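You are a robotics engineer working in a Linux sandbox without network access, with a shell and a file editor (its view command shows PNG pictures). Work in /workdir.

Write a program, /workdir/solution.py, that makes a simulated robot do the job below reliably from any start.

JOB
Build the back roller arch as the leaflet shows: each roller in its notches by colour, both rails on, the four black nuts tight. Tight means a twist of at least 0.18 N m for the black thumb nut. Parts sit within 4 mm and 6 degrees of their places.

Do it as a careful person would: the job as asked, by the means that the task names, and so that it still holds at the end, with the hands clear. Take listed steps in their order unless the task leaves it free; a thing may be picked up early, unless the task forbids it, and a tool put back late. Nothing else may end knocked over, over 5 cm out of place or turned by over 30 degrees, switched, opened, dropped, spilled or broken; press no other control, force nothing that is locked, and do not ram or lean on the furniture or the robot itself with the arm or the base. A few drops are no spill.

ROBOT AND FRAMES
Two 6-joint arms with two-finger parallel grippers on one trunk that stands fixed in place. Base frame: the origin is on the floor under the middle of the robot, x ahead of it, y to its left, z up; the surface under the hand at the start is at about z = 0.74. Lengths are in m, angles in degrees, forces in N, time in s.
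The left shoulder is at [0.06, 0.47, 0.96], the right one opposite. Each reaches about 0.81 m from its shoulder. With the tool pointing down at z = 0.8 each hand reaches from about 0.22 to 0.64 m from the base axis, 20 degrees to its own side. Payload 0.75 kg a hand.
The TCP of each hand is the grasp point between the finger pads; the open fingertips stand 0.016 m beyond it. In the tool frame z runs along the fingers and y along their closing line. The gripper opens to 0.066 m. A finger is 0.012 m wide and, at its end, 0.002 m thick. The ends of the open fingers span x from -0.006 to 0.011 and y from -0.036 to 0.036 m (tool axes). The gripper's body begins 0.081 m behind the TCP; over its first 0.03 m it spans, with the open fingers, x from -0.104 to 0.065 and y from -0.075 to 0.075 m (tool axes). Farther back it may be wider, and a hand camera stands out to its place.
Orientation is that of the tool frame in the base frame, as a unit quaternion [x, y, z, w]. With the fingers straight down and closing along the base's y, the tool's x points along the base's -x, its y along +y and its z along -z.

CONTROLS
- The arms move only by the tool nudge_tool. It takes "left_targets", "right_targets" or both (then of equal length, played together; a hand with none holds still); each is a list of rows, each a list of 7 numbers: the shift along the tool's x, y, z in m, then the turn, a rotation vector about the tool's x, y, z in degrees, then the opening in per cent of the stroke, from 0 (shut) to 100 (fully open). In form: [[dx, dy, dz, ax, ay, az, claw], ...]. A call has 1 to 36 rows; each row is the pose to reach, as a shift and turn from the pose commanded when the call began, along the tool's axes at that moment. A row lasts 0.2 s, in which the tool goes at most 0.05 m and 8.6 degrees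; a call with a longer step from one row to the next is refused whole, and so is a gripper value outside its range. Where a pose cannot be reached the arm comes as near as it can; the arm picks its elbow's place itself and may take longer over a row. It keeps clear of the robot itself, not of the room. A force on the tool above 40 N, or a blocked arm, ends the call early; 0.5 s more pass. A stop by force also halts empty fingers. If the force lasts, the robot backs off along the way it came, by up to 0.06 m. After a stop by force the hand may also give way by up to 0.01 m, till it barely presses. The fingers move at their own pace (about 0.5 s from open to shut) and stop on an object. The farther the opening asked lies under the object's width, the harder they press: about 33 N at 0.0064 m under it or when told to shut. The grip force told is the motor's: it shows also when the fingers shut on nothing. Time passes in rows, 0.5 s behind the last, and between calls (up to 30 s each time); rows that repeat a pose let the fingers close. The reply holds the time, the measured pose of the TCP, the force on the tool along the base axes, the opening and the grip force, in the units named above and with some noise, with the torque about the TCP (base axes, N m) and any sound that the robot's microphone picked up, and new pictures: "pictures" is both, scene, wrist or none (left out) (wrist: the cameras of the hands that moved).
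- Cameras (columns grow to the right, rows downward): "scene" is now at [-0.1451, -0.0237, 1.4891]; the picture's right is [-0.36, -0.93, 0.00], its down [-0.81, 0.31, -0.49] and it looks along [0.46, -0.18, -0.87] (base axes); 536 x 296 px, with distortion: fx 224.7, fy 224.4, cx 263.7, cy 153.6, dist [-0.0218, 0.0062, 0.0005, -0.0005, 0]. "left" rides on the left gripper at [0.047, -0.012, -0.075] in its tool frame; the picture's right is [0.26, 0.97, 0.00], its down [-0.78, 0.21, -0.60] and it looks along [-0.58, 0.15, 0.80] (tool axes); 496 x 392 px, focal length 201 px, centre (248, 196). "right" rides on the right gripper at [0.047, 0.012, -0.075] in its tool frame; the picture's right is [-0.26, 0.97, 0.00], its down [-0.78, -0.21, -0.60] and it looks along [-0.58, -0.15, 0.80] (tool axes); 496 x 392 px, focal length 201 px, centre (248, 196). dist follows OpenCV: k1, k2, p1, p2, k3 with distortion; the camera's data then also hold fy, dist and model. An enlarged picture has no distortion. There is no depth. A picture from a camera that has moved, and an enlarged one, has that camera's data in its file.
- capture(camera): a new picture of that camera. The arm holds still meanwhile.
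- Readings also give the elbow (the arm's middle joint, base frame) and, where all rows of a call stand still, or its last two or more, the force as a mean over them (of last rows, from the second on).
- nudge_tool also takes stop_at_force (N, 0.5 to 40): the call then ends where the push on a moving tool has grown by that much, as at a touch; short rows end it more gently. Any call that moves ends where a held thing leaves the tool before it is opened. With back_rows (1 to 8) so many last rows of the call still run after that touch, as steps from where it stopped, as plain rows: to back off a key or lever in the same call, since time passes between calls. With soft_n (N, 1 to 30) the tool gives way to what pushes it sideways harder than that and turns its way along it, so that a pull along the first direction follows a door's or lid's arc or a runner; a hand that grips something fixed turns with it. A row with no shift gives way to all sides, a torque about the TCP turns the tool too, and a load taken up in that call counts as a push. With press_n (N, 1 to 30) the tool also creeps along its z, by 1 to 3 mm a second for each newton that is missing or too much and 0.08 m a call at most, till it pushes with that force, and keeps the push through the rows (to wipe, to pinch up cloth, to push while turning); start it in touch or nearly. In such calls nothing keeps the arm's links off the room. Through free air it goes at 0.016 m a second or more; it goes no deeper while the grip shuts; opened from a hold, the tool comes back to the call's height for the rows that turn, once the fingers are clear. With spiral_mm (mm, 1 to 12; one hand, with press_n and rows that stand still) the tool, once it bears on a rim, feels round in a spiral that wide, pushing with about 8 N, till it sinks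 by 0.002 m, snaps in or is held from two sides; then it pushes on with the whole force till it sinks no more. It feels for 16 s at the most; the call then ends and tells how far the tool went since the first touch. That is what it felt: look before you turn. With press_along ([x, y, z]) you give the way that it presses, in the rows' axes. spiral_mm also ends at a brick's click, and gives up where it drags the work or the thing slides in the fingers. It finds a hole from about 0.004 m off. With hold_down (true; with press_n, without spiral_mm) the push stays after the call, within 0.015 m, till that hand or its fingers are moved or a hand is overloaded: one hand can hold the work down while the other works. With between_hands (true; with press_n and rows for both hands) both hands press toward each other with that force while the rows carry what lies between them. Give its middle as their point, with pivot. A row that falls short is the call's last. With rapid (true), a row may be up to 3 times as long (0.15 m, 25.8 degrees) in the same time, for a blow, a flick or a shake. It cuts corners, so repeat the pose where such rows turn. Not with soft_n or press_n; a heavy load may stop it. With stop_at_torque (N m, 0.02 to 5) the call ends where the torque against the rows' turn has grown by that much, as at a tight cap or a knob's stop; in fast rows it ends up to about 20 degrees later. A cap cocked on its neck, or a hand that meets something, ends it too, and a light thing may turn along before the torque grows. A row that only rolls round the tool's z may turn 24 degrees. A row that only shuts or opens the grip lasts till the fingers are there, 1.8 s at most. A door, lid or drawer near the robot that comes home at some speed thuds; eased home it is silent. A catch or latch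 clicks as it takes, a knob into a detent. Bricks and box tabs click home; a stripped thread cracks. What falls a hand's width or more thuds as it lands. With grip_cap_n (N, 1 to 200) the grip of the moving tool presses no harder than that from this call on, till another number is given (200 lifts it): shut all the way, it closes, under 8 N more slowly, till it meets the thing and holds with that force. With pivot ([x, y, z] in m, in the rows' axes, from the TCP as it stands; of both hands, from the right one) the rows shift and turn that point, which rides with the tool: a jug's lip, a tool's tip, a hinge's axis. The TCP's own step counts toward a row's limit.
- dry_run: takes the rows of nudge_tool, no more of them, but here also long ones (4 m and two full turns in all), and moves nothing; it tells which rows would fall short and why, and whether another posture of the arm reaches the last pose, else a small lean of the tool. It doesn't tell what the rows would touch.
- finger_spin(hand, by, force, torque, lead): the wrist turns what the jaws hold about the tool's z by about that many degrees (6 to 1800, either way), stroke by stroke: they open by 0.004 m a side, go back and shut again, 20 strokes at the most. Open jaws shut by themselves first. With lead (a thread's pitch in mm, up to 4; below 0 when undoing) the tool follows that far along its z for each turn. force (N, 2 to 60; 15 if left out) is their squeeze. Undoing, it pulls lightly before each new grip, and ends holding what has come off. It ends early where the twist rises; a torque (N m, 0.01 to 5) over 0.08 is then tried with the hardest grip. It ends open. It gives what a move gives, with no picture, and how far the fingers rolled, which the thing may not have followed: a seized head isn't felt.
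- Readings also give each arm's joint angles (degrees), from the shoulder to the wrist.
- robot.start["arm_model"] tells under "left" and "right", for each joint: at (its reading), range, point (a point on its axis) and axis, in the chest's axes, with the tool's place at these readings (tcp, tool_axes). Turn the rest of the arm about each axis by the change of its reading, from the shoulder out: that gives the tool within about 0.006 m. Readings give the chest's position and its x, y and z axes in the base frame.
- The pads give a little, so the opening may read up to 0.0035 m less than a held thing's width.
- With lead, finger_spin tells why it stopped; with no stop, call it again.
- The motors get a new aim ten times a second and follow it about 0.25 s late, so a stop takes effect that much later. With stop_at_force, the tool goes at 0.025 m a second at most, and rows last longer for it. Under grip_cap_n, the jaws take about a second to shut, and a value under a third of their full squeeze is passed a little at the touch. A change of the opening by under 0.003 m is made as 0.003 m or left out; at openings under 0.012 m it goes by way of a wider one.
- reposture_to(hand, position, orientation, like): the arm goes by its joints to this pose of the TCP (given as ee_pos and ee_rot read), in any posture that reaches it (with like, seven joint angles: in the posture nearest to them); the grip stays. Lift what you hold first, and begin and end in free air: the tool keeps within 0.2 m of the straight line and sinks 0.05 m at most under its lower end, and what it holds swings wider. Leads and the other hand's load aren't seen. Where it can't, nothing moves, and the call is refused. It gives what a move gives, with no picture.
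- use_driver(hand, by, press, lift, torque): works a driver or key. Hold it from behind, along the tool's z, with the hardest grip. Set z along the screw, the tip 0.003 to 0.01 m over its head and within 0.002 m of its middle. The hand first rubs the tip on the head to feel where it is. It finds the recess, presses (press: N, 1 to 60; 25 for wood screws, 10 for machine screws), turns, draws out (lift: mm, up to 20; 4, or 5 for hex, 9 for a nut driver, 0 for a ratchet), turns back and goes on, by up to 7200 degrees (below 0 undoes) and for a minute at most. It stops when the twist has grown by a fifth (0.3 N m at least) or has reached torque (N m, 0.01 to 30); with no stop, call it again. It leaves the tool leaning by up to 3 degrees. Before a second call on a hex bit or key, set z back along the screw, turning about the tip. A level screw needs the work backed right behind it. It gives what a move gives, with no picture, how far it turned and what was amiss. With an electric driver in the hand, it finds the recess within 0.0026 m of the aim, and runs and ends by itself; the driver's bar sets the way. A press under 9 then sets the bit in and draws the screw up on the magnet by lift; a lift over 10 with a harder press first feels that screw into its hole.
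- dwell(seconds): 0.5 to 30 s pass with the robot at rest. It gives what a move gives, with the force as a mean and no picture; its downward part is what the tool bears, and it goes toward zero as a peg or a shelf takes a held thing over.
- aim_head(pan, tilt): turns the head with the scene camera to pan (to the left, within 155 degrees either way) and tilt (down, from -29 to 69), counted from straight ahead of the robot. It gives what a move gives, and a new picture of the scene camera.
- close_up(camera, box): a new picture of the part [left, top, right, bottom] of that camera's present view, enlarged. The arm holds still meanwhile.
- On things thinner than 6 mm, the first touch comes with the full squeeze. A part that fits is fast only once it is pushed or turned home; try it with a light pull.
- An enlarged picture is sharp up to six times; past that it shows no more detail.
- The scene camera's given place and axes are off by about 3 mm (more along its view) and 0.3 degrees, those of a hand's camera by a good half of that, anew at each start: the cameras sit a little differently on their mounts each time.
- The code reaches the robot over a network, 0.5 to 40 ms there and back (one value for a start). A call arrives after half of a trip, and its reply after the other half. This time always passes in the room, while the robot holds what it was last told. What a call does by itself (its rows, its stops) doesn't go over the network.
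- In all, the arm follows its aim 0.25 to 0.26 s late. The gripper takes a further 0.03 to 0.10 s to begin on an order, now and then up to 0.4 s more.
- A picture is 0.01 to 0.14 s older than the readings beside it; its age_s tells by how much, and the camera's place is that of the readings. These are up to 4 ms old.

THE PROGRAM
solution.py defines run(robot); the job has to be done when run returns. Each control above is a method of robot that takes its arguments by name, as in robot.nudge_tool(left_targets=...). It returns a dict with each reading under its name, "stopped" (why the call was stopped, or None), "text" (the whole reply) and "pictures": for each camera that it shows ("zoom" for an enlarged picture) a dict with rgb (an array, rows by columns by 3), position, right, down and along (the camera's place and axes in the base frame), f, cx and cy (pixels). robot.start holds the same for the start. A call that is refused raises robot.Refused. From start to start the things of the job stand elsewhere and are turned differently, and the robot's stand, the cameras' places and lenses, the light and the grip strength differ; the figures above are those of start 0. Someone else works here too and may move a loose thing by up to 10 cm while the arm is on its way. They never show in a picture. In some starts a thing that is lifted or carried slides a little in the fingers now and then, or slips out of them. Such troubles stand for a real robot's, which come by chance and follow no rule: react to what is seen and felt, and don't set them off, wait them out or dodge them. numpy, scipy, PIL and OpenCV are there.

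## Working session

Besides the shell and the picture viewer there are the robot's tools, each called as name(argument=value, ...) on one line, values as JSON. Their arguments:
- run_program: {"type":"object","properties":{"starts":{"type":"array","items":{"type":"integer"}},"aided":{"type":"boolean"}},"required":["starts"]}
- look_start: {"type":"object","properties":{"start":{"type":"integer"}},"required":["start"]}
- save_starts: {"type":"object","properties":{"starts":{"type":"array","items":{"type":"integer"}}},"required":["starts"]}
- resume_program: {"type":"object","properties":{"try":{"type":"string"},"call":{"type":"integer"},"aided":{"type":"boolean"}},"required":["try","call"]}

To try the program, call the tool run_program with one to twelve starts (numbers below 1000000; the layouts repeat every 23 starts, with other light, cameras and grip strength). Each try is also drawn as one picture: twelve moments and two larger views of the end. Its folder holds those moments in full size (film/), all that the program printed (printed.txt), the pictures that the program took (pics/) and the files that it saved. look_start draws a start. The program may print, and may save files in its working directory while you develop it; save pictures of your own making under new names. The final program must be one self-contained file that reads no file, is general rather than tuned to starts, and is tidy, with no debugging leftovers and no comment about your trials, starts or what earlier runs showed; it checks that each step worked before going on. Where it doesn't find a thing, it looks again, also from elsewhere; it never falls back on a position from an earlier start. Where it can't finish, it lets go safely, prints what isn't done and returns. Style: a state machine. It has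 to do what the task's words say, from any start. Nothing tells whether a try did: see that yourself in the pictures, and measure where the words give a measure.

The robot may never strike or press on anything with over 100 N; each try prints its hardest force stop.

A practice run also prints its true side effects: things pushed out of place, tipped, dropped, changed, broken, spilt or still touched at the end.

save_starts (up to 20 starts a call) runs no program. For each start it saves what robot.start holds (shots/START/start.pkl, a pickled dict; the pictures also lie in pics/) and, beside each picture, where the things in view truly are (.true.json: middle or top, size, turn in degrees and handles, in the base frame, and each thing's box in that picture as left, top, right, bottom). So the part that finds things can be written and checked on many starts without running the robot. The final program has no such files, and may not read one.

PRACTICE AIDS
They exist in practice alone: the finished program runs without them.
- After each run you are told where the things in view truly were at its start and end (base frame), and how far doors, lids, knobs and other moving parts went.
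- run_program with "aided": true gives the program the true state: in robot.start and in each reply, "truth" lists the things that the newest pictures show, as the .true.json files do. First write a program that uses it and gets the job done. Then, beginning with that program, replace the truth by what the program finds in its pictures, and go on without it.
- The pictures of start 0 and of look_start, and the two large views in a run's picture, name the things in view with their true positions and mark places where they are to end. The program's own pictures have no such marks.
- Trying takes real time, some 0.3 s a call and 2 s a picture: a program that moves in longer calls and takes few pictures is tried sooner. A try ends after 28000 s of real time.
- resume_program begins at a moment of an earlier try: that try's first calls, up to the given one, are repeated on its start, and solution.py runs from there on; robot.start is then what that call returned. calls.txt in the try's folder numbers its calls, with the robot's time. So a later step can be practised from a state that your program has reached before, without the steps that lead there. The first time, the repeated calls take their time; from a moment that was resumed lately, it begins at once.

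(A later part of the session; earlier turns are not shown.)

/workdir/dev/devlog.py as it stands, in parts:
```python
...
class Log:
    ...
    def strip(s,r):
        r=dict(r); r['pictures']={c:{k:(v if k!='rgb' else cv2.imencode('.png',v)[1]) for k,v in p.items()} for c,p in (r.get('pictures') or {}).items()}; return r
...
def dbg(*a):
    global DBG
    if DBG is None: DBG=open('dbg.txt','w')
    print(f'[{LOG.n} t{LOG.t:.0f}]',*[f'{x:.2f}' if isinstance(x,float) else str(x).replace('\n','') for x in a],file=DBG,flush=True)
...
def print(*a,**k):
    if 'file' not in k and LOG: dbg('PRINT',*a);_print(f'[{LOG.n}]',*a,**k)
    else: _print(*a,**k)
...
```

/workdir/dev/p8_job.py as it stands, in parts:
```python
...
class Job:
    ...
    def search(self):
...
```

```bash
cd /workdir/dev; cat devlog.py; cat lg.py; cat d.sh; cat mk.sh; cat offplan.py; cat ed.py; ls; ls ../runs | tail -30
```

```text
# ---------------------------------------------------------------- DEV ONLY
import pickle, time, traceback
np.set_printoptions(precision=2, suppress=True, linewidth=200)
class Log:
    def __init__(s,robot):
        s.robot=robot; s.start=robot.start; s.Refused=robot.Refused; s.log=[('start',{},s.strip(robot.start))]; s.n=0; s.notes=[]; s.last=robot.start; s.t=0
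    def strip(s,r):
        r=dict(r); r['pictures']={c:{k:(v if k!='rgb' else cv2.imencode('.png',v)[1]) for k,v in p.items()} for c,p in (r.get('pictures') or {}).items()}; return r
    def __getattr__(s,name):
        def f(**kw):
            r=getattr(s.robot,name)(**kw);r['_pic']=s.n+1;[p.__setitem__('n',s.n+1) for p in (r.get('pictures') or {}).values()]; s.n+=1; s.last=r; s.t=r.get('t',s.t)
            if r.get('stopped'): dbg('   !! stopped',s.n,r['stopped'])
            s.log.append((name,kw,s.strip(r))); return r
        return f
    def save(s): pickle.dump(s.log,open('log.pkl','wb')); pickle.dump(s.notes,open('notes.pkl','wb'))
LOG=None
def say(*a): print(f'[{LOG.n} t{LOG.t:.0f}]',*[f'{x:.2f}' if isinstance(x,float) else x for x in a])
def truth(name,r=None): return [t for t in (r or LOG.last).get('truth',[]) if name in t['name']]
def mmdeg(T): return twist(T)/[MM,MM,MM,DEG,DEG,DEG]
_obs=Bench.observe
def _observe(self,view,part):
    before=inv(view.camera.pose)@part.pose
    fit=_obs(self,view,part)
    if fit.count:
        px,_,_,_,sh=fit.project(fit.pose)
        LOG.notes.append(('fit',view.n,part.name,fit.quality,fit.count,px[sh].astype(np.float32),mmdeg(inv(before)@fit.pose),np.sqrt(np.diag(fit.cov))/[MM,MM,MM,DEG,DEG,DEG],fit.pose,fit.points[sh].astype(np.float32),fit.tint))
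    return fit
Bench.observe=_observe
_vi=View.__init__
def _vinit(self,picture,*a):
    self.n=picture.get('n',0);_vi(self,picture,*a)
View.__init__=_vinit
_tr=Bench.track
def _track(self,views,part,*shifts):
    p0=part.pose;q=_tr(self,views,part,*shifts)
    LOG.notes.append(('track',views[-1].n,part.name,q,mmdeg(inv(p0)@part.pose),'held' if isinstance(part.parent,Arm) else 'seated' if part.parent else 'loose'))
    return q
Bench.track=_track
DBG=None
def dbg(*a):
    global DBG
    if DBG is None: DBG=open('dbg.txt','w')
    print(f'[{LOG.n} t{LOG.t:.0f}]',*[f'{x:.2f}' if isinstance(x,float) else str(x).replace('\n','') for x in a],file=DBG,flush=True)
say=dbg
def wrapm(cls,name,show):
    f=getattr(cls,name)
    def g(self,*a,**k):
        r=f(self,*a,**k);dbg(cls.__name__+'.'+name,*show(self,r,*a));return r
    setattr(cls,name,g)
_print=print
def print(*a,**k):
    if 'file' not in k and LOG: dbg('PRINT',*a);_print(f'[{LOG.n}]',*a,**k)
    else: _print(*a,**k)
lastq=lambda n=2:np.array([x[3] for x in LOG.notes if x[0]=='track'][-n:])
wrapm(Bench,'look_from_head',lambda s,r:['missing',[p.name for p in s.parts if not p.found]])
wrapm(Bench,'look_from_above',lambda s,r,*a:[a,'missing',[p.name for p in s.parts if not p.found]])
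wrapm(FrameShift,'best_place',lambda s,r:[mmdeg(s.frame.pose),None if r is None else mmdeg(r)])
wrapm(EndDraw,'work',lambda s,r,a:[a.side,mmdeg(s.frame.pose)])
wrapm(FrameShift,'work',lambda s,r:[mmdeg(s.frame.pose)])
wrapm(Skill,'sight',lambda s,r:[s.part.name,lastq()])
wrapm(Skill,'pick',lambda s,r,*a:[s.part.name,s.arm.side,s.arm.gap*1000,s.part.pose[:3,3]*1000])
wrapm(Skill,'follow_held',lambda s,r,*a:[lastq(),'in hand',(inv(PINCH)@s.part.mean@s.grip.tool@PINCH)[:3,3]*1000 if isinstance(s,RailFit) else (inv(PINCH)@s.part.mean)[:3,3]*1000,'d',[x for x in LOG.notes if x[0]=='track'][-1][4].round(1),
   'miss',(s.axle_misses() if isinstance(s,RollerFit) else s.hole_misses() if isinstance(s,RailFit) else s.miss() if isinstance(s,NutFit) else np.zeros(1)).ravel().round(4)*1000])
def lean(t): return round(180-tilt_of(t)/DEG)
def wayinfo(s,w): return [w.seat.name,w.arm.side,'cost',float(w.cost),'grip',[g is w.grip for g in s.GRIPS].index(True),'lean',lean(w.part.pose@w.taking),lean(w.placing if not isinstance(w.placing,tuple) else w.placing[0]),round(w.placing[1]/DEG) if isinstance(w.placing,tuple) else '']
wrapm(Skill,'plan',lambda s,r,*a:wayinfo(s,r))
wrapm(NutFit,'regrip',lambda s,r,*a:[lastq(),s.miss()*1000,'off',mmdeg(inv(r)@s.arm.pose).round(1),s.arm.gap*1000,'frame',mmdeg(s.frame.pose)[[0,1,5]].round(1)])
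_ls=Skill.leave_seated
def _leave(s):
    dbg('SEATED',s.seat.name,lastq(),mmdeg(inv(s.place)@s.part.pose).round(1));_ls(s)
Skill.leave_seated=_leave
def main(robot): Job(robot).run();print('t',LOG.t,'cpu',round(time.process_time()))
def run(robot):
    global LOG
    LOG=robot=Log(robot)
    try: main(robot)
    except Exception: traceback.print_exc(file=__import__('sys').stdout)
    finally: robot.save()
import pickle,cv2,numpy as np,glob
def load(run):
    if not run.startswith('/'): run=sorted(glob.glob(f'/workdir/runs/{run}*'))[0]
    L=pickle.load(open(run+'/log.pkl','rb'))
    for e in L:
        for c,p in e[2].get('pictures',{}).items():
            if 'rgb' in p and p['rgb'].ndim<3: p['rgb']=cv2.imdecode(p['rgb'],cv2.IMREAD_COLOR)
    return L
def pic(L,i): return list(L[i][2]['pictures'].values())[0]
def mont(ims,cols,out='/workdir/v/a.png',sc=1,labels=None):
    o=[]
    for k,im in enumerate(ims):
        im=np.ascontiguousarray(im[...,::-1])
        if sc!=1: im=cv2.resize(im,None,fx=sc,fy=sc,interpolation=cv2.INTER_CUBIC if sc>1 else cv2.INTER_AREA)
        if labels is not None: cv2.putText(im,str(labels[k]),(3,14),cv2.FONT_HERSHEY_SIMPLEX,0.5,(0,255,255),1)
        o.append(im)
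    h=max(i.shape[0] for i in o); w=max(i.shape[1] for i in o)
    rows=(len(o)+cols-1)//cols
    M=np.zeros((rows*h,cols*w,3),np.uint8)
    for k,i in enumerate(o): M[k//cols*h:k//cols*h+i.shape[0],k%cols*w:k%cols*w+i.shape[1]]=i
    cv2.imwrite(out,M)
def show(L,idx,cols=4,sc=1,out='/workdir/v/a.png'):
    mont([pic(L,i)['rgb'] for i in idx],cols,out,sc,idx)
def notes(run):
    if not run.startswith('/'): run=sorted(glob.glob(f'/workdir/runs/{run}*'))[0]
    return pickle.load(open(run+'/notes.pkl','rb'))
def over(run,idx=None,cols=4,sc=1,dots=True,out='/workdir/v/a.png',pr=False):
    L=load(run);N=notes(run);ims=[]
    allp=[i for i,e in enumerate(L) if e[0] in('capture','close_up')]
    if idx is None: idx=allp
    elif isinstance(idx,tuple): idx=[i for i in allp if idx[0]<=i<=idx[1]]
    for i in idx:
        im=pic(L,i)['rgb'];im=cv2.resize(im,None,fx=sc,fy=sc,interpolation=cv2.INTER_CUBIC if sc>=1 else cv2.INTER_AREA);y=28
        for n in {(m[2],m[4]>0,round(float(m[5][:,0].mean())/60) if 'roller' in m[2] or 'nut' in m[2] else 0):m for m in N if m[0]=='fit' and m[1]==i}.values():
            if True:
                col=(0,255,0) if n[3]>.5 else (255,0,0)
                if pr: print(i,n[2],round(n[3],2),n[4],n[6].round(1),n[7].round(2))
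                if dots:
                    for u in n[5]*sc-.5: cv2.circle(im,(int(u[0]*16),int(u[1]*16)),8,col,-1,cv2.LINE_AA,4)
                    cv2.putText(im,f'{n[2][:7]} {n[3]:.2f}',(3,y),cv2.FONT_HERSHEY_SIMPLEX,0.38,col,1);y+=12
        ims.append(im)
    mont(ims,cols,out,1,idx)
if __name__=='__main__':
    import sys;np.set_printoptions(suppress=True,linewidth=200)
    over(sys.argv[1],*[eval(a) for a in sys.argv[2:]])
#!/bin/bash
# d.sh run from to
awk -v a=$2 -v b=$3 '{n=substr($1,2)+0; if(n>=a&&n<=b) print}' /workdir/runs/$1/dbg.txt | sed 's/  */ /g; s/Skill\.//; s/\[ /[/g' | cut -c1-${4:-190}
#!/bin/bash
cd /workdir/dev; cat p1_kin.py p2_shapes.py p3_belief.py p4_vision.py p5_arm.py p6_bench.py p7_skills.py p7b_relay.py p8_job.py devlog.py $1 > ../solution.py; python3 -c "import sys;sys.path.insert(0,'..');import solution"
import sys,json,glob,pickle,time
sys.path.insert(0,'/workdir')
import solution as S
from solution import *
S.dbg=S.say=lambda *a:None
class R:
    Refused=Exception
def things(n):
    out=[]
    for f in glob.glob(f'/workdir/shots/{n}/pics/*.true.json'):
        for t in json.load(open(f))['things']:
            if not any(o['name']==t['name'] and np.allclose(o['centre'],t['centre'],atol=.003) for o in out): out.append(t)
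    return out
def bench(n):
    r=R();r.start=pickle.load(open(f'/workdir/shots/{n}/start.pkl','rb'));b=Bench(r)
    for t in things(n):
        nm=t['name'];x,y,z=t['centre'];yaw=t['yaw']*DEG
        key='frame' if 'frame' in nm else 'rail' if 'rail' in nm else 'nut' if 'nut' in nm else nm
        p=next((p for p in b.parts if p.name==key and not p.found),None)
        if p is None: continue
        if key=='frame': yaw=wrap(yaw-np.pi/2,np.pi)+np.pi/2
        p.put(flat(x,y,yaw,z if p.shape is ROLLER else TABLE_Z),ON_TABLE[p.shape]);p.found=True;p.home=p.pose
    return b
def one(n):
    b=bench(n);t0=time.process_time()
    g=FrameShift(b).best_place()
    if g is not None: b.frame.put(g,ON_TABLE[FRAME])
    out=[f'{n:2d} {mmdeg(b.frame.pose)[[0,1,5]].round().astype(int)}']
    for st in b.stages:
        while (seats:=[s for s in st if not s.done]):
            if seats[0].name=='far rail':
                und=list(b.arms.values())
                while (und:=EndDraw(b).wanted(und)):
                    k=0;arm=und.pop()
                    while EndDraw(b).too_far(arm) and EndDraw(b).has_room(arm) and k<7:
                        k+=1;b.frame.mean=turned(b.frame.pose,apply(b.frame.pose,(-SIDES[arm.side]*.165,0,0)),SIDES[arm.side]*.008/.33)
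                    if k: out.append(f'DRAW{arm.side[0]}{k*8}')
            sk=Job.FITS[seats[0].shape](b)
            try: w=sk.plan(b.spares(seats[0]),seats)
            except Trouble as e:
                sp=b.spares(seats[0])
                if sp and len(out)<25:
                    r=Job.RELAYS[sp[0].shape](b);r.moved=sp[:1]
                    try: w=r.plan(sp[:1],r.spots(sp[0]));out.append(f'RELAY{(sp[0].pose[:2,3]*1000).round()}->{(r.place[:2,3]*1000).round()}c{w.cost:.0f}');sp[0].put(r.place,ON_TABLE[sp[0].shape]);continue
                    except Trouble: pass
                out.append('FAIL:'+seats[0].name+str(len(sp)));[setattr(s,'done',True) for s in seats];continue
            i=wayinfo(sk,w)
            if w.cost>3.5+w.seat.cost or w.seat.name=='far rail' or w.seat.shape is NUT and w.placing[1]<1.9: out.append(f"{''.join(x[0] for x in i[0].split()[:-1])}{i[1][0].upper()}{i[3]:.0f}g{i[5]}({i[7]},{i[8]}{','+str(i[9]) if i[9] else ''})")
            S._ls(sk)
    return ' '.join(out)+f' {time.process_time()-t0:.0f}s'
if __name__=='__main__':
    from multiprocessing import Pool
    for l in Pool(2).imap(one,eval(sys.argv[1])): _=sys.stdout.write(l+'\n')
def sub(f,*pairs):
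    s=open(f).read()
    for a,b in zip(pairs[::2],pairs[1::2]):
        assert s.count(a)==1,(f,s.count(a),a)
        s=s.replace(a,b)
    open(f,'w').write(s)
def between(f,a,b,new):
    s=open(f).read();assert s.count(a)==1,(f,s.count(a),a);i=s.index(a);j=s.index(b,i+1) if b else len(s)
    open(f,'w').write(s[:i]+new+s[j:])
an3.py
an4.py
an5.py
an6.py
an7.py
an8.py
an9.py
base0.py
col.py
ctl.pkl
ctl.py
ctl2.pkl
ctl3.pkl
d.sh
devlog.py
drops.py
e1.py
e10.py
e2.py
e3.py
e4.py
e5.py
e6.py
e7.py
e8.py
e9.py
e_ctl.py
e_rol.py
ed.py
edit1.py
edit2.py
edit3.py
fing.py
fing2.py
fit1.pkl
fit1.py
fit2.py
fit3.py
geo0.py
kin_test.py
lg.py
mk.sh
offplan.py
old
p1_kin.py
p2_shapes.py
p3_belief.py
p4_vision.py
p5_arm.py
p6_bench.py
p7_skills.py
p7b_relay.py
p8_job.py
q.py
q1.py
q2.py
t1.py
t2.py
t3.py
vt.py
010_start21
010_start7
010_start9
011_start1
012_start3
013_start3
014_start26
015_start26
016_start1
016_start3
016_start6
016_start9
017_start1
017_start3
017_start6
017_start9
018_start1
018_start6
018_start9
019_start1
019_start6
019_start9
020_start0
020_start17
020_start19
020_start2
020_start20
020_start5
020_start7
020_start9
```

```bash
cd /workdir/dev; ./d.sh 020_start5 185 225; echo; ./d.sh 020_start20 185 215; python3 lg.py 020_start5 "(190,203)" 3 1 True '"/workdir/v/a.png"' True
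```

```text
[188 t379] SEATED right beige roller [0.8 0.79] [-0.9 1.7 3. 1.9 0. 0.1]
[193 t389] Bench.look_from_head missing []
[195 t397] sight frame [0.84 0.84]
[197 t400] sight frame [0.86 0.86]
[199 t403] sight frame [0.78 0.78]
[202 t407] PRINT Trouble: the frame is not where it was
[209 t418] Bench.look_from_head missing []
[209 t418] plan far rail left cost 5.64 grip 5 lean 31 31 
[212 t430] sight rail [nan 0.91]
[214 t433] sight rail [nan 0.79]
[216 t436] sight rail [nan 0.67]
[220 t443] pick rail left 15.10 [501.69 259.78 739.99]
[222 t446] follow_held [nan 0.88] in hand [1.63 0.01 -0.01] d [0.5 1.4 8.7 -0.5 2.5 -0.6] miss [389.2 -54.4 28.7 43.4 274.9 11.1]
[222 t446] PRINT Trouble: a pose is out of reach

[187 t392] SEATED right beige roller [0.8 0.77] [-1. -1.1 1.7 1.5 -0. 0.4]
[192 t401] Bench.look_from_head missing []
[194 t410] sight frame [0.81 0.81]
[196 t413] sight frame [0.88 0.87]
[198 t416] sight frame [0.79 0.8 ]
[201 t420] PRINT Trouble: the frame is not where it was
[208 t431] Bench.look_from_head missing []
[208 t431] plan near rail right cost 10.12 grip 0 lean 6 6 
[210 t441] sight rail [nan 0.81]
[212 t445] sight rail [0.74 0.8 ]
191 frame 0.8 584 [-0.3 -0.5  0.  -0.   0.   0. ] [0.25 0.57 0.47 0.1  0.09 0.17]
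191 beige roller 0.75 85 [-0.8  0.9  0.1  0.1  0.   0.3] [0.24 0.82 0.8  0.29 0.13 0.3 ]
191 teal roller 0.79 94 [-0.1  0.4  0.1  0.   0.  -0.1] [0.22 0.83 0.79 0.3  0.13 0.28]
191 black roller 0.74 86 [-0.3 -1.3  0.4  0.1 -0.   0.4] [0.24 0.82 0.76 0.3  0.13 0.3 ]
191 beige roller 0.79 86 [-0.5 -0.1 -0.  -0.  -0.   0.2] [0.28 0.76 0.75 0.29 0.13 0.3 ]
191 teal roller 0.76 84 [-0.2 -0.7  0.2  0.1 -0.   0.2] [0.26 0.79 0.75 0.29 0.13 0.31]
191 rail 0.8 275 [-0.4 -0.3 -0.   0.  -0.   0.1] [0.73 0.34 0.65 0.3  0.09 0.12]
191 nut 0.79 88 [-1.   0.  -0.  -0.   0.1 -0. ] [0.79 0.29 0.61 0.47 0.46 1.01]
191 nut 0.85 88 [-0.4  0.6 -0.   0.   0.1  0. ] [0.65 0.5  0.67 0.47 0.47 1.01]
192 frame 0.8 585 [ 0.  -0.6  0.1 -0.   0.  -0. ] [0.17 0.45 0.4  0.09 0.08 0.12]
192 beige roller 0.74 85 [-0.  -0.4  0.2  0.3  0.   0.2] [0.17 0.75 0.75 0.27 0.13 0.23]
192 teal roller 0.77 94 [ 0.  -0.4  0.3  0.2  0.   0.2] [0.16 0.75 0.74 0.27 0.13 0.22]
192 black roller 0.75 86 [ 0.1 -1.3  0.5  0.3  0.  -0.9] [0.19 0.74 0.71 0.28 0.13 0.26]
192 beige roller 0.81 86 [-0.4 -0.4  0.2  0.  -0.   0.2] [0.24 0.69 0.7  0.27 0.13 0.25]
192 teal roller 0.75 84 [-0.3 -0.9  0.3  0.3 -0.  -0.4] [0.22 0.72 0.7  0.27 0.13 0.28]
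192 rail 0.76 275 [ 0.3  0.1 -0.  -0.1 -0.   0. ] [0.6  0.28 0.61 0.26 0.08 0.08]
192 nut 0.84 88 [ 0.2 -0.1 -0.1 -0.   0.1 -0. ] [0.69 0.22 0.57 0.46 0.45 1.01]
192 nut 0.88 51 [ 0.4 -0.5 -0.  -0.   0.   0. ] [0.57 0.43 0.62 0.46 0.46 1.01]
193 frame 0.81 585 [ 0.2 -0.2  0.  -0.   0.  -0. ] [0.17 0.41 0.35 0.08 0.07 0.12]
193 beige roller 0.75 85 [-0.3 -0.3  0.3  0.2  0.   0.5] [0.18 0.73 0.72 0.27 0.12 0.24]
193 teal roller 0.76 94 [ 0.2 -0.3  0.3  0.2  0.  -0.3] [0.16 0.73 0.71 0.27 0.12 0.23]
193 black roller 0.72 86 [ 0.  -1.3  0.5  0.2  0.  -0.6] [0.2  0.72 0.69 0.27 0.12 0.28]
193 beige roller 0.82 86 [-0.5 -0.6  0.2  0.  -0.   0.1] [0.24 0.67 0.68 0.26 0.12 0.24]
193 teal roller 0.77 83 [-0.3 -1.2  0.3  0.3 -0.  -0.3] [0.22 0.7  0.68 0.27 0.12 0.27]
193 black roller 0.74 87 [-0.5 -0.1  0.   0.  -0.   0.4] [0.17 0.72 0.7  0.27 0.12 0.24]
193 rail 0.74 230 [ 0.3  0.3 -0.  -0.  -0.  -0.1] [0.71 0.27 0.58 0.24 0.08 0.08]
193 nut 0.83 88 [ 0.2  0.1 -0.   0.  -0.  -0. ] [0.19 0.64 0.66 0.47 0.47 1.01]
193 nut 0.84 88 [ 0.3  0.3 -0.   0.   0.   0. ] [0.55 0.42 0.59 0.45 0.45 1.01]
193 nut 0.84 42 [ 0.8  0.4 -0.  -0.   0.  -0. ] [0.69 0.26 0.54 0.45 0.45 1.01]
195 frame 0.85 138 [ 0.1 -0.   0.2 -0.   0.   0.1] [0.13 0.2  0.35 0.06 0.05 0.09]
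195 beige roller 0.8 40 [-0.   0.   0.1 -0.1  0.  -0. ] [0.15 0.28 0.45 0.27 0.11 0.16]
197 frame 0.84 89 [ 0.   0.1  0.1 -0.   0.   0. ] [0.11 0.27 0.28 0.06 0.05 0.1 ]
197 beige roller 0.97 18 [ 0.1  0.1  0.1 -0.   0.  -0.1] [0.24 0.62 0.57 0.27 0.11 0.39]
199 frame 0.75 64 [-0.   0.2  0.  -0.  -0.  -0. ] [0.1  0.31 0.21 0.05 0.05 0.1 ]
199 beige roller 0.9 18 [0.1 0.1 0.1 0.  0.  0. ] [0.28 0.74 0.47 0.3  0.11 0.48]
202 black roller 0.56 17 [ 1.   4.  -0.2  0.  -0.   2. ] [2.57 1.27 0.71 0.3  0.11 1.09]
```

View /workdir/v/a.png

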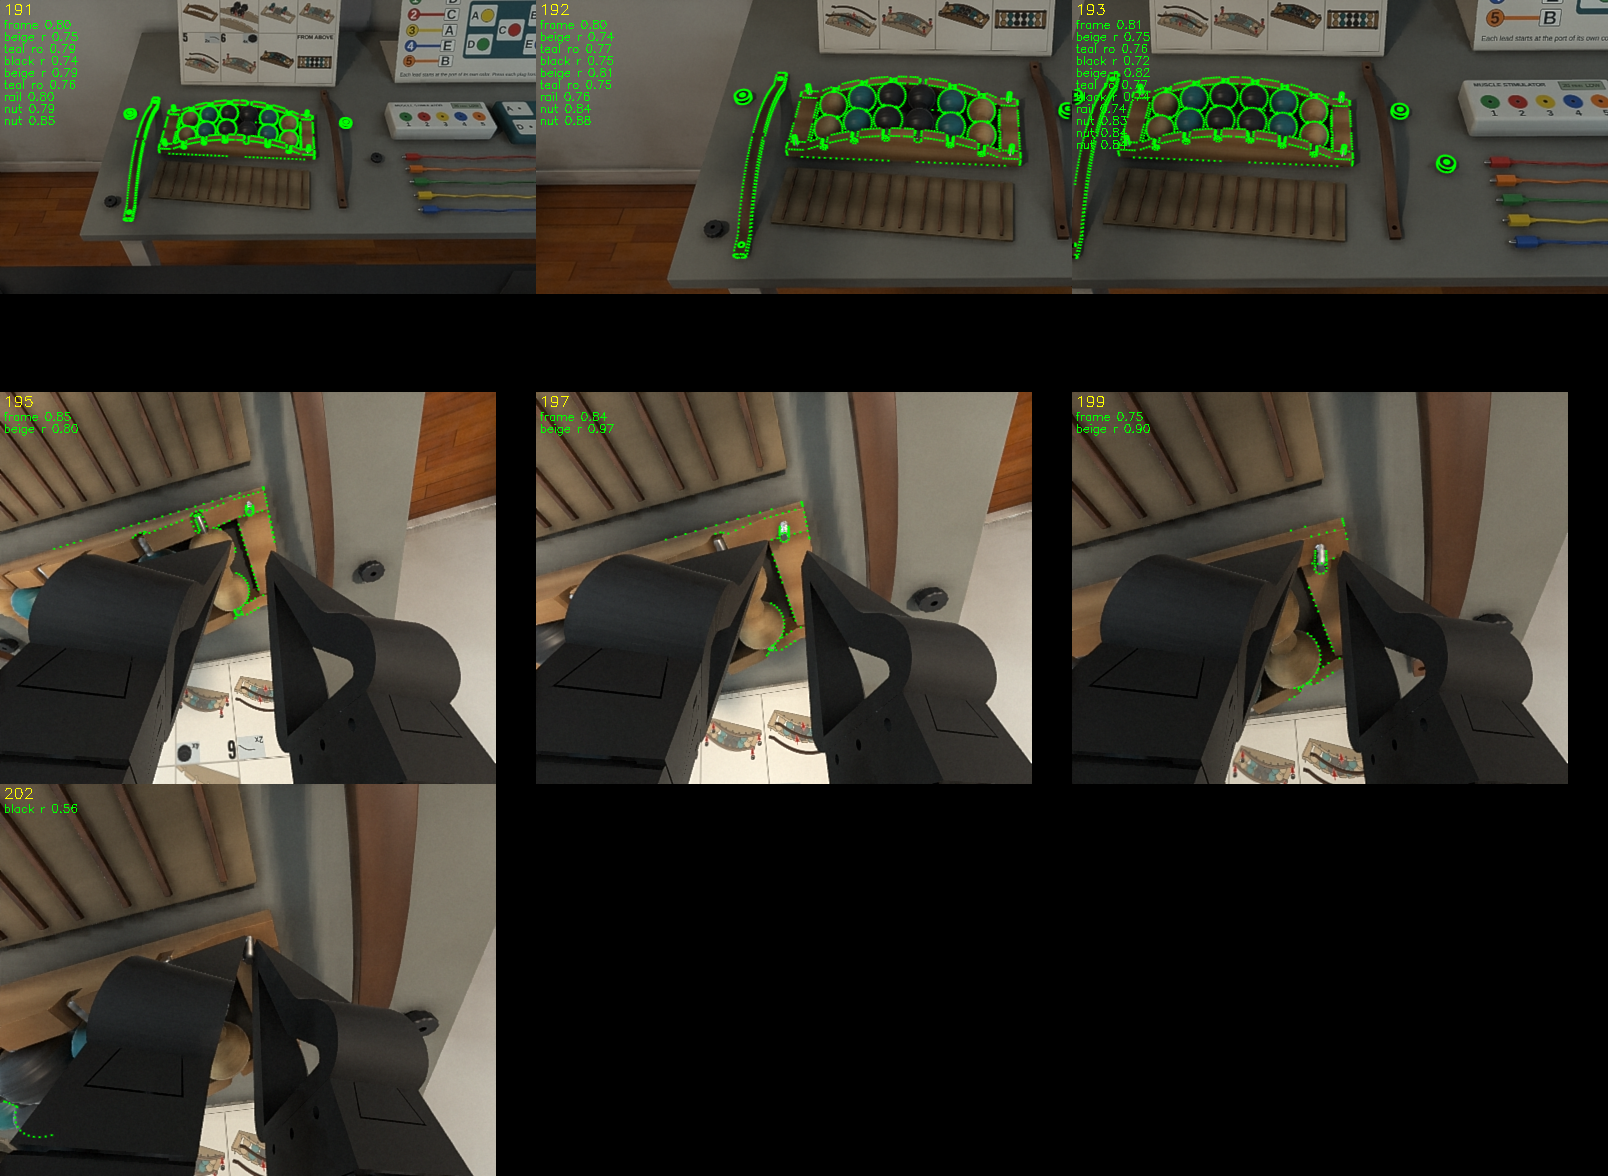

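```bash
cd /workdir/dev; ./d.sh 020_start17 0 100; tail -20 ../runs/020_start17/printed.txt; python3 lg.py 020_start17 "(0,12)" 2 1.5
```

```text
[8 t14] Bench.look_from_head missing []
  File "solution.py", line 2058, in run
    try: main(robot)
         ~~~~^^^^^^^
  File "solution.py", line 2054, in main
    def main(robot): Job(robot).run();print('t',LOG.t,'cpu',round(time.process_time()))
                     ~~~~~~~~~~~~~~^^
  File "solution.py", line 1883, in run
    state = state()
  File "solution.py", line 1935, in relay
    self.skill.work(part)
    ~~~~~~~~~~~~~~~^^^^^^
  File "solution.py", line 1827, in work
    self.way = self.plan([part], self.spots(part))
               ~~~~~~~~~^^^^^^^^^^^^^^^^^^^^^^^^^^
  File "solution.py", line 2030, in g
    r=f(self,*a,**k);dbg(cls.__name__+'.'+name,*show(self,r,*a));return r
  File "solution.py", line 1288, in plan
    way = cheapest(paired, seats[0].name)
                           ~~~~~^^^
IndexError: list index out of range
```

View /workdir/v/a.png

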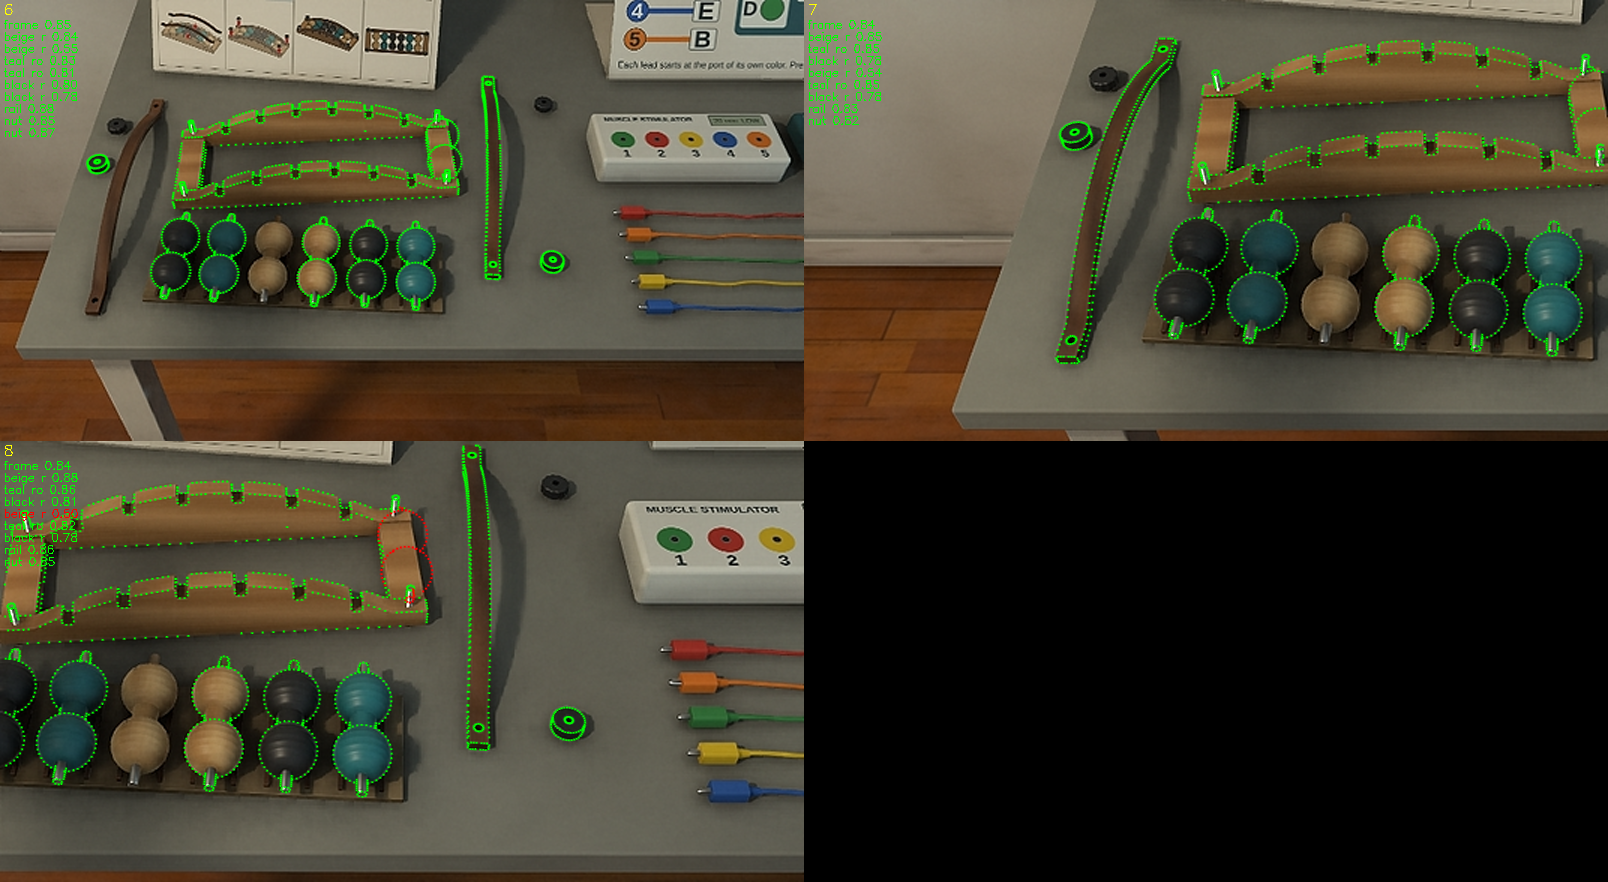

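```bash
cd /workdir/dev; grep -h "plan\|PRINT\|best_place\|work\|missing \['" ../runs/020_start9/dbg.txt | sed 's/  */ /g' | cut -c1-150; echo; grep -h "plan\|PRINT\|best_place\|work\|missing \['" ../runs/020_start19/dbg.txt | sed 's/  */ /g'| cut -c1-150; cat drops.py; python3 drops.py | tail -30
```

```text
[8 t14] FrameShift.best_place [ 614.25 -133.14 734.89 -0.06 0.14 89.37] [ 570.25 -103.14 740. 0. 0. 93.37]
[8 t14] FrameShift.best_place [ 614.25 -133.14 734.89 -0.06 0.14 89.37] [ 570.25 -103.14 740. 0. 0. 93.37]
[23 t53] FrameShift.work [ 573.71 -110.01 739.5 -0.04 0.01 91.74]
[23 t53] FrameShift.best_place [ 573.71 -110.01 739.5 -0.04 0.01 91.74] [569.71 -98.01 740. 0. 0. 91.74]
[23 t53] FrameShift.best_place [ 573.71 -110.01 739.5 -0.04 0.01 91.74] [569.71 -98.01 740. 0. 0. 91.74]
[44 t87] FrameShift.work [ 572.98 -105.28 739.83 -0.03 0.01 90.44]
[44 t87] FrameShift.best_place [ 572.98 -105.28 739.83 -0.03 0.01 90.44] [568.98 -99.28 740. 0. 0. 92.44]
[44 t87] FrameShift.best_place [ 572.98 -105.28 739.83 -0.03 0.01 90.44] [568.98 -99.28 740. 0. 0. 92.44]
[60 t111] FrameShift.work [ 572.71 -105.09 739.85 -0. -0.03 90.49]
[60 t111] Skill.plan right black roller right cost 1.49 grip 1 lean 4 22 
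[88 t159] Skill.plan left black roller right cost 7.59 grip 4 lean 21 22 
[108 t194] Skill.plan right teal roller right cost 1.26 grip 1 lean 4 15 
[131 t236] Skill.plan left teal roller left cost 4.96 grip 4 lean 19 40 
[143 t264] PRINT Trouble: a pose is out of reach
[153 t286] Skill.plan left teal roller left cost 6.09 grip 4 lean 21 46 
[175 t328] PRINT Trouble: a pose is out of reach
[186 t356] Skill.plan left teal roller left cost 6.33 grip 4 lean 21 46 
[202 t390] PRINT Trouble: a pose is out of reach
[213 t416] Skill.plan left teal roller left cost 6.33 grip 4 lean 22 46 
[225 t444] PRINT Trouble: a pose is out of reach
[236 t472] Skill.plan left teal roller left cost 6.33 grip 4 lean 21 46 
[254 t509] PRINT Trouble: a pose is out of reach
[265 t536] Skill.plan left teal roller left cost 6.48 grip 4 lean 22 46 
[277 t564] PRINT Trouble: stopped in row 7 (left hand): the held thing left the tool; the commanded pose is now the measured one
[286 t578] Skill.plan left teal roller left cost 6.49 grip 4 lean 22 46 
[299 t607] PRINT Trouble: a pose is out of reach
[310 t634] Skill.plan left teal roller left cost 6.55 grip 4 lean 22 46 
[324 t666] PRINT Trouble: a pose is out of reach
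[335 t693] Skill.plan left teal roller left cost 6.57 grip 4 lean 22 46 
[349 t725] PRINT Trouble: a pose is out of reach
[356 t751] PRINT Not done: left teal roller, left beige roller, right beige roller, far rail, near rail, far left nut, far right nut, near left nut, n
[356 t751] PRINT t 750.70 cpu 92

[8 t15] Bench.look_from_head missing ['nut']
[8 t15] FrameShift.best_place [567.63 -31.3 739.1 0.01 -0.04 89.58] [559.63 -13.3 740. 0. 0. 89.58]
[8 t15] FrameShift.best_place [567.63 -31.3 739.1 0.01 -0.04 89.58] [559.63 -13.3 740. 0. 0. 89.58]
[22 t54] FrameShift.work [562.85 -18.68 739.88 -0.01 -0.05 88.34]
[22 t54] FrameShift.best_place [562.85 -18.68 739.88 -0.01 -0.05 88.34] [562.85 -12.68 740. 0. 0. 90.34]
[22 t54] FrameShift.best_place [562.85 -18.68 739.88 -0.01 -0.05 88.34] [562.85 -12.68 740. 0. 0. 90.34]
[36 t76] FrameShift.work [564.22 -16.79 739.91 -0.03 -0.04 89.18]
[36 t76] FrameShift.best_place [564.22 -16.79 739.91 -0.03 -0.04 89.18] None
[36 t76] Skill.plan right black roller right cost 2.08 grip 1 lean 4 35 
[59 t117] Skill.plan left black roller left cost 2.58 grip 2 lean 9 43 
[90 t172] PRINT Trouble: the black roller does not go into its notches
[100 t197] Skill.plan left black roller left cost 2.53 grip 2 lean 9 36 
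[130 t253] Skill.plan right teal roller right cost 1.72 grip 1 lean 5 22 
[152 t299] Skill.plan left teal roller left cost 1.94 grip 1 lean 5 29 
[174 t344] Skill.plan right beige roller right cost 1.62 grip 0 lean 0 14 
[195 t391] Skill.plan left beige roller left cost 1.65 grip 1 lean 5 15 
[226 t456] Bench.look_from_head missing ['nut']
[236 t478] PRINT Trouble: the frame is not where it was
[243 t490] Bench.look_from_head missing ['nut']
[243 t490] Skill.plan far rail right cost 4.84 grip 5 lean 31 31 
[254 t516] PRINT Trouble: a pose is out of reach
[264 t537] Bench.look_from_head missing ['nut']
[264 t537] Skill.plan far rail right cost 4.60 grip 5 lean 31 31 
[277 t567] PRINT Trouble: a pose is out of reach
[287 t588] Bench.look_from_head missing ['nut']
[287 t588] Skill.plan far rail right cost 4.59 grip 5 lean 31 31 
[298 t614] PRINT Trouble: a pose is out of reach
[308 t635] Bench.look_from_head missing ['nut']
[308 t635] Skill.plan far rail right cost 4.51 grip 5 lean 31 31 
[321 t665] PRINT Trouble: a pose is out of reach
[331 t686] Bench.look_from_head missing ['nut']
[331 t686] Skill.plan far rail right cost 4.50 grip 5 lean 31 31 
[343 t714] PRINT Trouble: a pose is out of reach
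[353 t735] Bench.look_from_head missing ['nut']
[353 t735] Skill.plan far rail right cost 4.46 grip 5 lean 31 31 
[366 t764] PRINT Trouble: a pose is out of reach
[376 t785] Bench.look_from_head missing ['nut']
[376 t785] Skill.plan far rail right cost 4.42 grip 5 lean 31 31 
[491 t899] PRINT Trouble: the rail does not go over the studs
[504 t944] Bench.look_from_head missing ['nut']
[504 t944] Skill.plan far rail right cost 4.51 grip 5 lean 31 31 
[515 t969] PRINT Trouble: a pose is out of reach
[521 t988] PRINT Not done: far rail, near rail, far left nut, far right nut, near left nut, near right nut
[521 t988] PRINT t 988.50 cpu 149
import sys
from lg import *
ims=[];lab=[]
for run in sys.argv[1:]:
    L=load(run)
    P=[i for i,e in enumerate(L) if e[0] in('capture','close_up')]
    for i,(n,kw,r) in enumerate(L):
        if r.get('stopped') and 'left the tool' in r['stopped']:
            side='left' if 'left_targets' in kw else 'right'
            print(run,i,r['stopped'][:30],len(kw[side+'_targets']),'rows; pos',L[i-1][2].get(side+'_ee_pos'),r[side+'_ee_pos'],'gap',r[side+'_finger_gap'],[l for l in r['text'].split('\n') if 'sound' in l or 'thud' in l])
            b=[p for p in P if p<i][-1];a=[p for p in P if p>i][:3]
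            for p in [b]+a: ims.append(pic(L,p)['rgb']);lab.append(f'{run} {p}')
mont([cv2.resize(m,None,fx=496/m.shape[1],fy=496/m.shape[1]) for m in ims],4,labels=lab)Traceback (most recent call last):
  File "/workdir/dev/drops.py", line 13, in <module>
    mont([cv2.resize(m,None,fx=496/m.shape[1],fy=496/m.shape[1]) for m in ims],4,labels=lab)
    ~~~~^^^^^^^^^^^^^^^^^^^^^^^^^^^^^^^^^^^^^^^^^^^^^^^^^^^^^^^^^^^^^^^^^^^^^^^^^^^^^^^^^^^^
  File "/workdir/dev/lg.py", line 17, in mont
    h=max(i.shape[0] for i in o); w=max(i.shape[1] for i in o)
ValueError: max() iterable argument is empty
```

```bash
cd /workdir/dev; cat > q3.py <<'E'
import re,glob,sys
import numpy as np
for f in sorted(glob.glob('/workdir/runs/020*/dbg.txt')):
    cur=None
    for l in open(f):
        l=re.sub(r'\s+',' ',l)
        if 'Skill.plan' in l:
            if cur and cur['d']: print(cur['run'],cur['p'],'gap',cur.get('gap'),'rx',[d[3] for d in cur['d']][:4],'sum',round(sum(d[3] for d in cur['d']),1),cur.get('end',''))
            cur=dict(run=f.split('/')[3][4:],p=l.split('plan')[1].strip(),d=[]) if 'roller' in l else None
        elif cur and 'Skill.pick' in l: cur['gap']=l.split()[6]
        elif cur and 'follow_held' in l: cur['d'].append([float(x) for x in re.search(r' d \[(.*?)\]',l).group(1).split()])
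        elif cur and 'Trouble' in l: cur['end']='T'
E
python3 q3.py | awk '{ $2="";$3="";$4=""; print}' | sort -k6,6 -s | cut -c1-130
```

```text
start0    right cost 1.06 grip 0 lean 1 1 gap 22.10 rx [0.2, -0.4, -0.0, -1.2] sum -1.4
start0    right cost 1.15 grip 0 lean 0 7 gap 21.50 rx [-0.7, 0.5, 0.1, 0.1] sum 0.0
start0    right cost 1.41 grip 0 lean 1 14 gap 20.80 rx [-0.4, 0.1, 0.1, 0.1] sum -0.1
start19    right cost 1.62 grip 0 lean 0 14 gap 21.60 rx [0.0, 0.2, 0.2, -0.1] sum 0.3
start2    right cost 1.09 grip 0 lean 2 7 gap 21.90 rx [-0.4, 0.2, 0.0, 0.0] sum -0.2
start2    right cost 1.38 grip 0 lean 0 7 gap 21.20 rx [-0.5, 0.2, 0.2, 0.1] sum 0.0
start5    left cost 1.40 grip 0 lean 1 14 gap 21.10 rx [0.7, 0.3, 0.1, -0.1] sum 1.0
start7    right cost 1.18 grip 0 lean 0 7 gap 21.80 rx [-0.4, 0.3, 0.1, -0.2] sum -0.2
start7    right cost 1.50 grip 0 lean 0 14 gap 21.50 rx [-0.3, 0.1, 0.2, 0.1] sum 0.1
start0    right cost 1.84 grip 1 lean 4 6 gap 21.80 rx [1.0, 0.1, 0.0, -0.1] sum 1.0
start0    left cost 2.49 grip 1 lean 9 42 gap 19.10 rx [1.3, -0.1, -0.0, 0.1] sum 1.3
start0    left cost 2.61 grip 1 lean 22 29 gap 19.80 rx [0.5, 0.4, 0.4, -0.1] sum 1.2
start19    right cost 2.08 grip 1 lean 4 35 gap 22.10 rx [-0.4, -0.1, -0.0, -0.2] sum -0.7
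start19    right cost 1.72 grip 1 lean 5 22 gap 21.10 rx [-0.3, 0.0, 0.3, 0.2] sum 0.2
start19    left cost 1.94 grip 1 lean 5 29 gap 22.40 rx [-0.1, 0.0, 0.2, -0.3] sum -0.2
start19    left cost 1.65 grip 1 lean 5 15 gap 21.80 rx [0.6, 0.0, -0.1, -0.0] sum 0.5 T
start2    right cost 1.14 grip 1 lean 4 9 gap 22.30 rx [0.3, -0.7, -0.0, -0.0] sum -0.4
start20    left cost 2.19 grip 1 lean 5 35 gap 21.80 rx [0.0, 0.4, 0.0, -0.1] sum 0.2
start20    left cost 1.55 grip 1 lean 4 22 gap 21.80 rx [0.2, 0.1, 0.1, 0.2] sum 0.6
start20    right cost 2.21 grip 1 lean 6 35 gap 21.50 rx [0.2, 0.1, 0.2, 0.0] sum 0.5
start20    left cost 1.48 grip 1 lean 5 15 gap 21.80 rx [-0.2, 0.3, 0.2, -0.0] sum 0.3
start20    right cost 2.41 grip 1 lean 22 22 gap 20.00 rx [0.6, 0.2, 0.1, 0.2] sum 1.1 T
start5    left cost 1.82 grip 1 lean 4 29 gap 21.80 rx [0.4, -0.1, 0.0, -0.3] sum 0.0
start5    right cost 2.46 grip 1 lean 3 42 gap 21.10 rx [0.1, -1.9, 1.0, 0.1] sum -0.7
start5    left cost 1.34 grip 1 lean 3 15 gap 21.40 rx [1.6, -1.1, 0.1, -0.5] sum 0.1
start5    right cost 2.04 grip 1 lean 3 29 gap 21.10 rx [0.1, 0.1, 0.0, -0.1] sum 0.1
start5    right cost 1.88 grip 1 lean 8 15 gap 20.60 rx [-0.2, 0.1, 0.3, 0.1] sum 0.3 T
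start7    right cost 1.36 grip 1 lean 3 9 gap 22.20 rx [1.0, -0.1, -0.1, -0.1] sum 0.7
start7    left cost 2.25 grip 1 lean 3 42 gap 20.40 rx [0.1, 0.2, 0.2, 0.0] sum 0.5
start7    left cost 2.13 grip 1 lean 9 22 gap 21.50 rx [0.7, 0.3, 0.1, 0.1] sum 1.2
start9    right cost 1.49 grip 1 lean 4 22 gap 22.10 rx [0.1, -0.2, -0.1, -0.1] sum -0.5
start9    right cost 1.26 grip 1 lean 4 15 gap 21.40 rx [0.3, 0.1, 3.4, 0.2] sum 4.0
start19    left cost 2.58 grip 2 lean 9 43 gap 21.60 rx [0.6, -0.1, 0.1, 0.1] sum 4.0 T
start19    left cost 2.53 grip 2 lean 9 36 gap 22.60 rx [-0.5, -0.1, 0.0, 0.1] sum -0.4
start20    right cost 2.76 grip 2 lean 8 43 gap 21.10 rx [0.3, 0.3, 0.2, -0.3] sum 0.5
start7    left cost 3.00 grip 3 lean 13 44 gap 21.50 rx [-0.2, 0.1, 0.1, 0.2] sum 0.7
start2    right cost 2.60 grip 4 lean 20 22 gap 23.00 rx [-3.9, 0.0, -0.1, -0.2] sum -4.2
start2    left cost 6.01 grip 4 lean 19 46 gap 21.60 rx [-2.1, 0.0, 0.0, 0.3] sum -1.5 T
start2    left cost 6.78 grip 4 lean 21 46 gap 21.90 rx [0.5, -1.7, -0.2, -0.1] sum -2.6 T
start2    left cost 6.07 grip 4 lean 29 34 gap 21.60 rx [-2.2, 0.3, 0.1, -1.5] sum -3.2 T
start2    left cost 6.56 grip 4 lean 29 34 gap 21.90 rx [-3.5, 0.5, 0.2, -1.8] sum -4.5 T
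start2    left cost 6.80 grip 4 lean 30 34 gap 21.60 rx [-4.0, 0.4, 0.3, -0.0] sum -3.3
start9    right cost 7.59 grip 4 lean 21 22 gap 21.80 rx [-3.0, -0.0, -0.0, -1.0] sum -4.0
start9    left cost 4.96 grip 4 lean 19 40 gap 21.40 rx [-14.3] sum -14.3 T
start9    left cost 6.09 grip 4 lean 21 46 gap 21.40 rx [-4.5, -0.1, -0.1, -1.6] sum -10.7 T
start9    left cost 6.33 grip 4 lean 21 46 gap 21.40 rx [-5.8, -3.6] sum -9.4 T
start9    left cost 6.33 grip 4 lean 22 46 gap 21.40 rx [-7.7, -4.6] sum -12.3 T
start9    left cost 6.33 grip 4 lean 21 46 gap 21.60 rx [-4.0, -0.2, -0.1] sum -4.3 T
start9    left cost 6.49 grip 4 lean 22 46 gap 21.40 rx [-7.6, -4.1] sum -11.7 T
start9    left cost 6.55 grip 4 lean 22 46 gap 21.40 rx [-4.0, -4.0] sum -8.0 T
start2    left cost 7.22 grip 6 lean 26 44 gap 42.30 rx [0.3, 1.4, 0.1, 1.2] sum 2.5
```

```bash
cd /workdir/dev; ./d.sh 020_start19 59 131 200; ls ../runs/020_start19 ../runs/020_start19/film; python3 lg.py 020_start19 "(76,84)" 3 1
```

```text
[59 t117] SEATED right black roller [0.87 0.77] [2. -2.2 -3.2 -1.1 -0. -0.2]
[59 t117] plan left black roller left cost 2.58 grip 2 lean 9 43 
[62 t132] sight black roller [0.82 0.77]
[64 t135] sight black roller [0.79 0.79]
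[66 t138] sight black roller [0.76 0.87]
[67 t140] pick black roller left 21.60 [423.82 136.05 768.52]
[69 t142] follow_held [nan 0.87] in hand [0.57 -0.01 -3.31] d [-1. -0.4 -0.5 0.6 -0. 0.3] miss [128.2 141.3 24.5 124. 141.4 22.5]
[71 t146] follow_held [0.82 0.84] in hand [0.44 0.01 -2.46] d [-0. 0.2 0. -0.1 0. -0.1] miss [-2.2 0.5 48.2 -2.8 0.5 48.5]
[73 t150] follow_held [0.78 0.85] in hand [0.46 0.01 -2.54] d [0. 0.1 0.1 0.1 -0. 0. ] miss [-0.8 -0.4 20.4 -0.7 -0.4 20.4]
[75 t153] follow_held [0.8 0.87] in hand [0.38 0. -2.82] d [-0. 0. 0.2 0.1 -0. -0. ] miss [0.2 -1.6 7.6 0.7 -1.6 7.7]
[78 t157] follow_held [0.79 0.83] in hand [0.39 0. -2.85] d [-0. 0. 0. 0.3 -0. -0. ] miss [-0.4 -0.2 19.6 -0.2 -0.2 18.8]
[80 t160] follow_held [0.8 0.84] in hand [0.45 -0. -2.91] d [-0. 0.1 0.1 0. -0. -0. ] miss [-1.2 -1.3 9.3 -1.4 -1.3 9.7]
[82 t162] follow_held [0.79 0.9 ] in hand [0.66 -0.02 -1.77] d [-0. -0. -1.2 2.5 -0. 0.1] miss [0.1 -0.5 19.1 -3. -0.4 15. ]
[84 t164] follow_held [0.77 0.87] in hand [0.72 -0.01 -1.78] d [0. 0. -0. 0. 0. 0.] miss [0.6 0.3 18. 0.2 0.3 17.9]
[86 t167] follow_held [0.8 0.86] in hand [0.83 -0.03 -2.14] d [-0. 0.1 0.4 0.2 -0. -0.1] miss [-0.5 -1.8 7.4 -0.9 -1.8 7.9]
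[88 t169] follow_held [0.81 0.9 ] in hand [0.95 -0.04 -2.27] d [-0. 0.1 0.1 0.1 -0. -0.1] miss [-0.3 -0.2 19.1 -0.5 -0.2 19.2]
[90 t172] follow_held [0.8 0.9] in hand [1.06 -0.04 -2.36] d [-0. 0.1 0.1 0.2 -0. -0.1] miss [-1.2 -1.8 8.4 -1.7 -1.8 8.8]
[90 t172] PRINT Trouble: the black roller does not go into its notches
[100 t197] Bench.look_from_head missing []
[100 t197] plan left black roller left cost 2.53 grip 2 lean 9 36 
[102 t209] sight black roller [0.86 0.8 ]
[104 t211] sight black roller [0.81 0.79]
[106 t214] sight black roller [0.74 0.83]
[108 t218] pick black roller left 22.60 [425.6 135.4 767.12]
[110 t220] follow_held [0.62 0.84] in hand [-0.04 0.04 -4.71] d [0.1 -0. 0.7 -0.5 0.1 0.5] miss [128.6 139.4 24.7 124.7 139.4 23.9]
[112 t225] follow_held [0.84 0.85] in hand [-0.21 0.04 -4.82] d [-0. 0.1 0. -0.1 -0. -0. ] miss [-1.2 -0.4 45.2 -0.7 -0.4 45.4]
[116 t231] follow_held [0.84 0.85] in hand [-0.1 0.03 -4.87] d [-0. 0.1 0. 0. -0. -0. ] miss [-0.2 0.6 19.9 -0.7 0.6 19.9]
[118 t234] follow_held [0.77 0.86] in hand [-0.03 0.02 -5.03] d [-0. 0.1 0.1 0.1 -0. -0. ] miss [-0.9 -1.8 8.1 -1.5 -1.8 8.7]
[124 t243] follow_held [0.88 0.88] in hand [0. 0.02 -5.08] d [-0. 0. 0. 0.1 -0. 0. ] miss [1.3 -1.3 19. 1.8 -1.3 18.8]
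[126 t246] follow_held [0.79 0.86] in hand [-0.01 0.02 -5.12] d [0. -0. -0. 0. 0. 0.] miss [0. -0.4 5.4 -0.5 -0.4 5.8]
[130 t253] SEATED left black roller [0.86 0.76] [-0.4 -1.5 0.4 -0. -0. -0.2]
[130 t253] plan right teal roller right cost 1.72 grip 1 lean 5 22 
../runs/020_start19:
calls.txt
dbg.txt
film
film.png
log.pkl
notes.pkl
pics
printed.txt
solution.py

../runs/020_start19/film:
00_0s.png
01_41s.png
02_95s.png
03_142s.png
04_197s.png
05_277s.png
06_446s.png
07_567s.png
08_669s.png
09_735s.png
10_874s.png
11_989s.png
```

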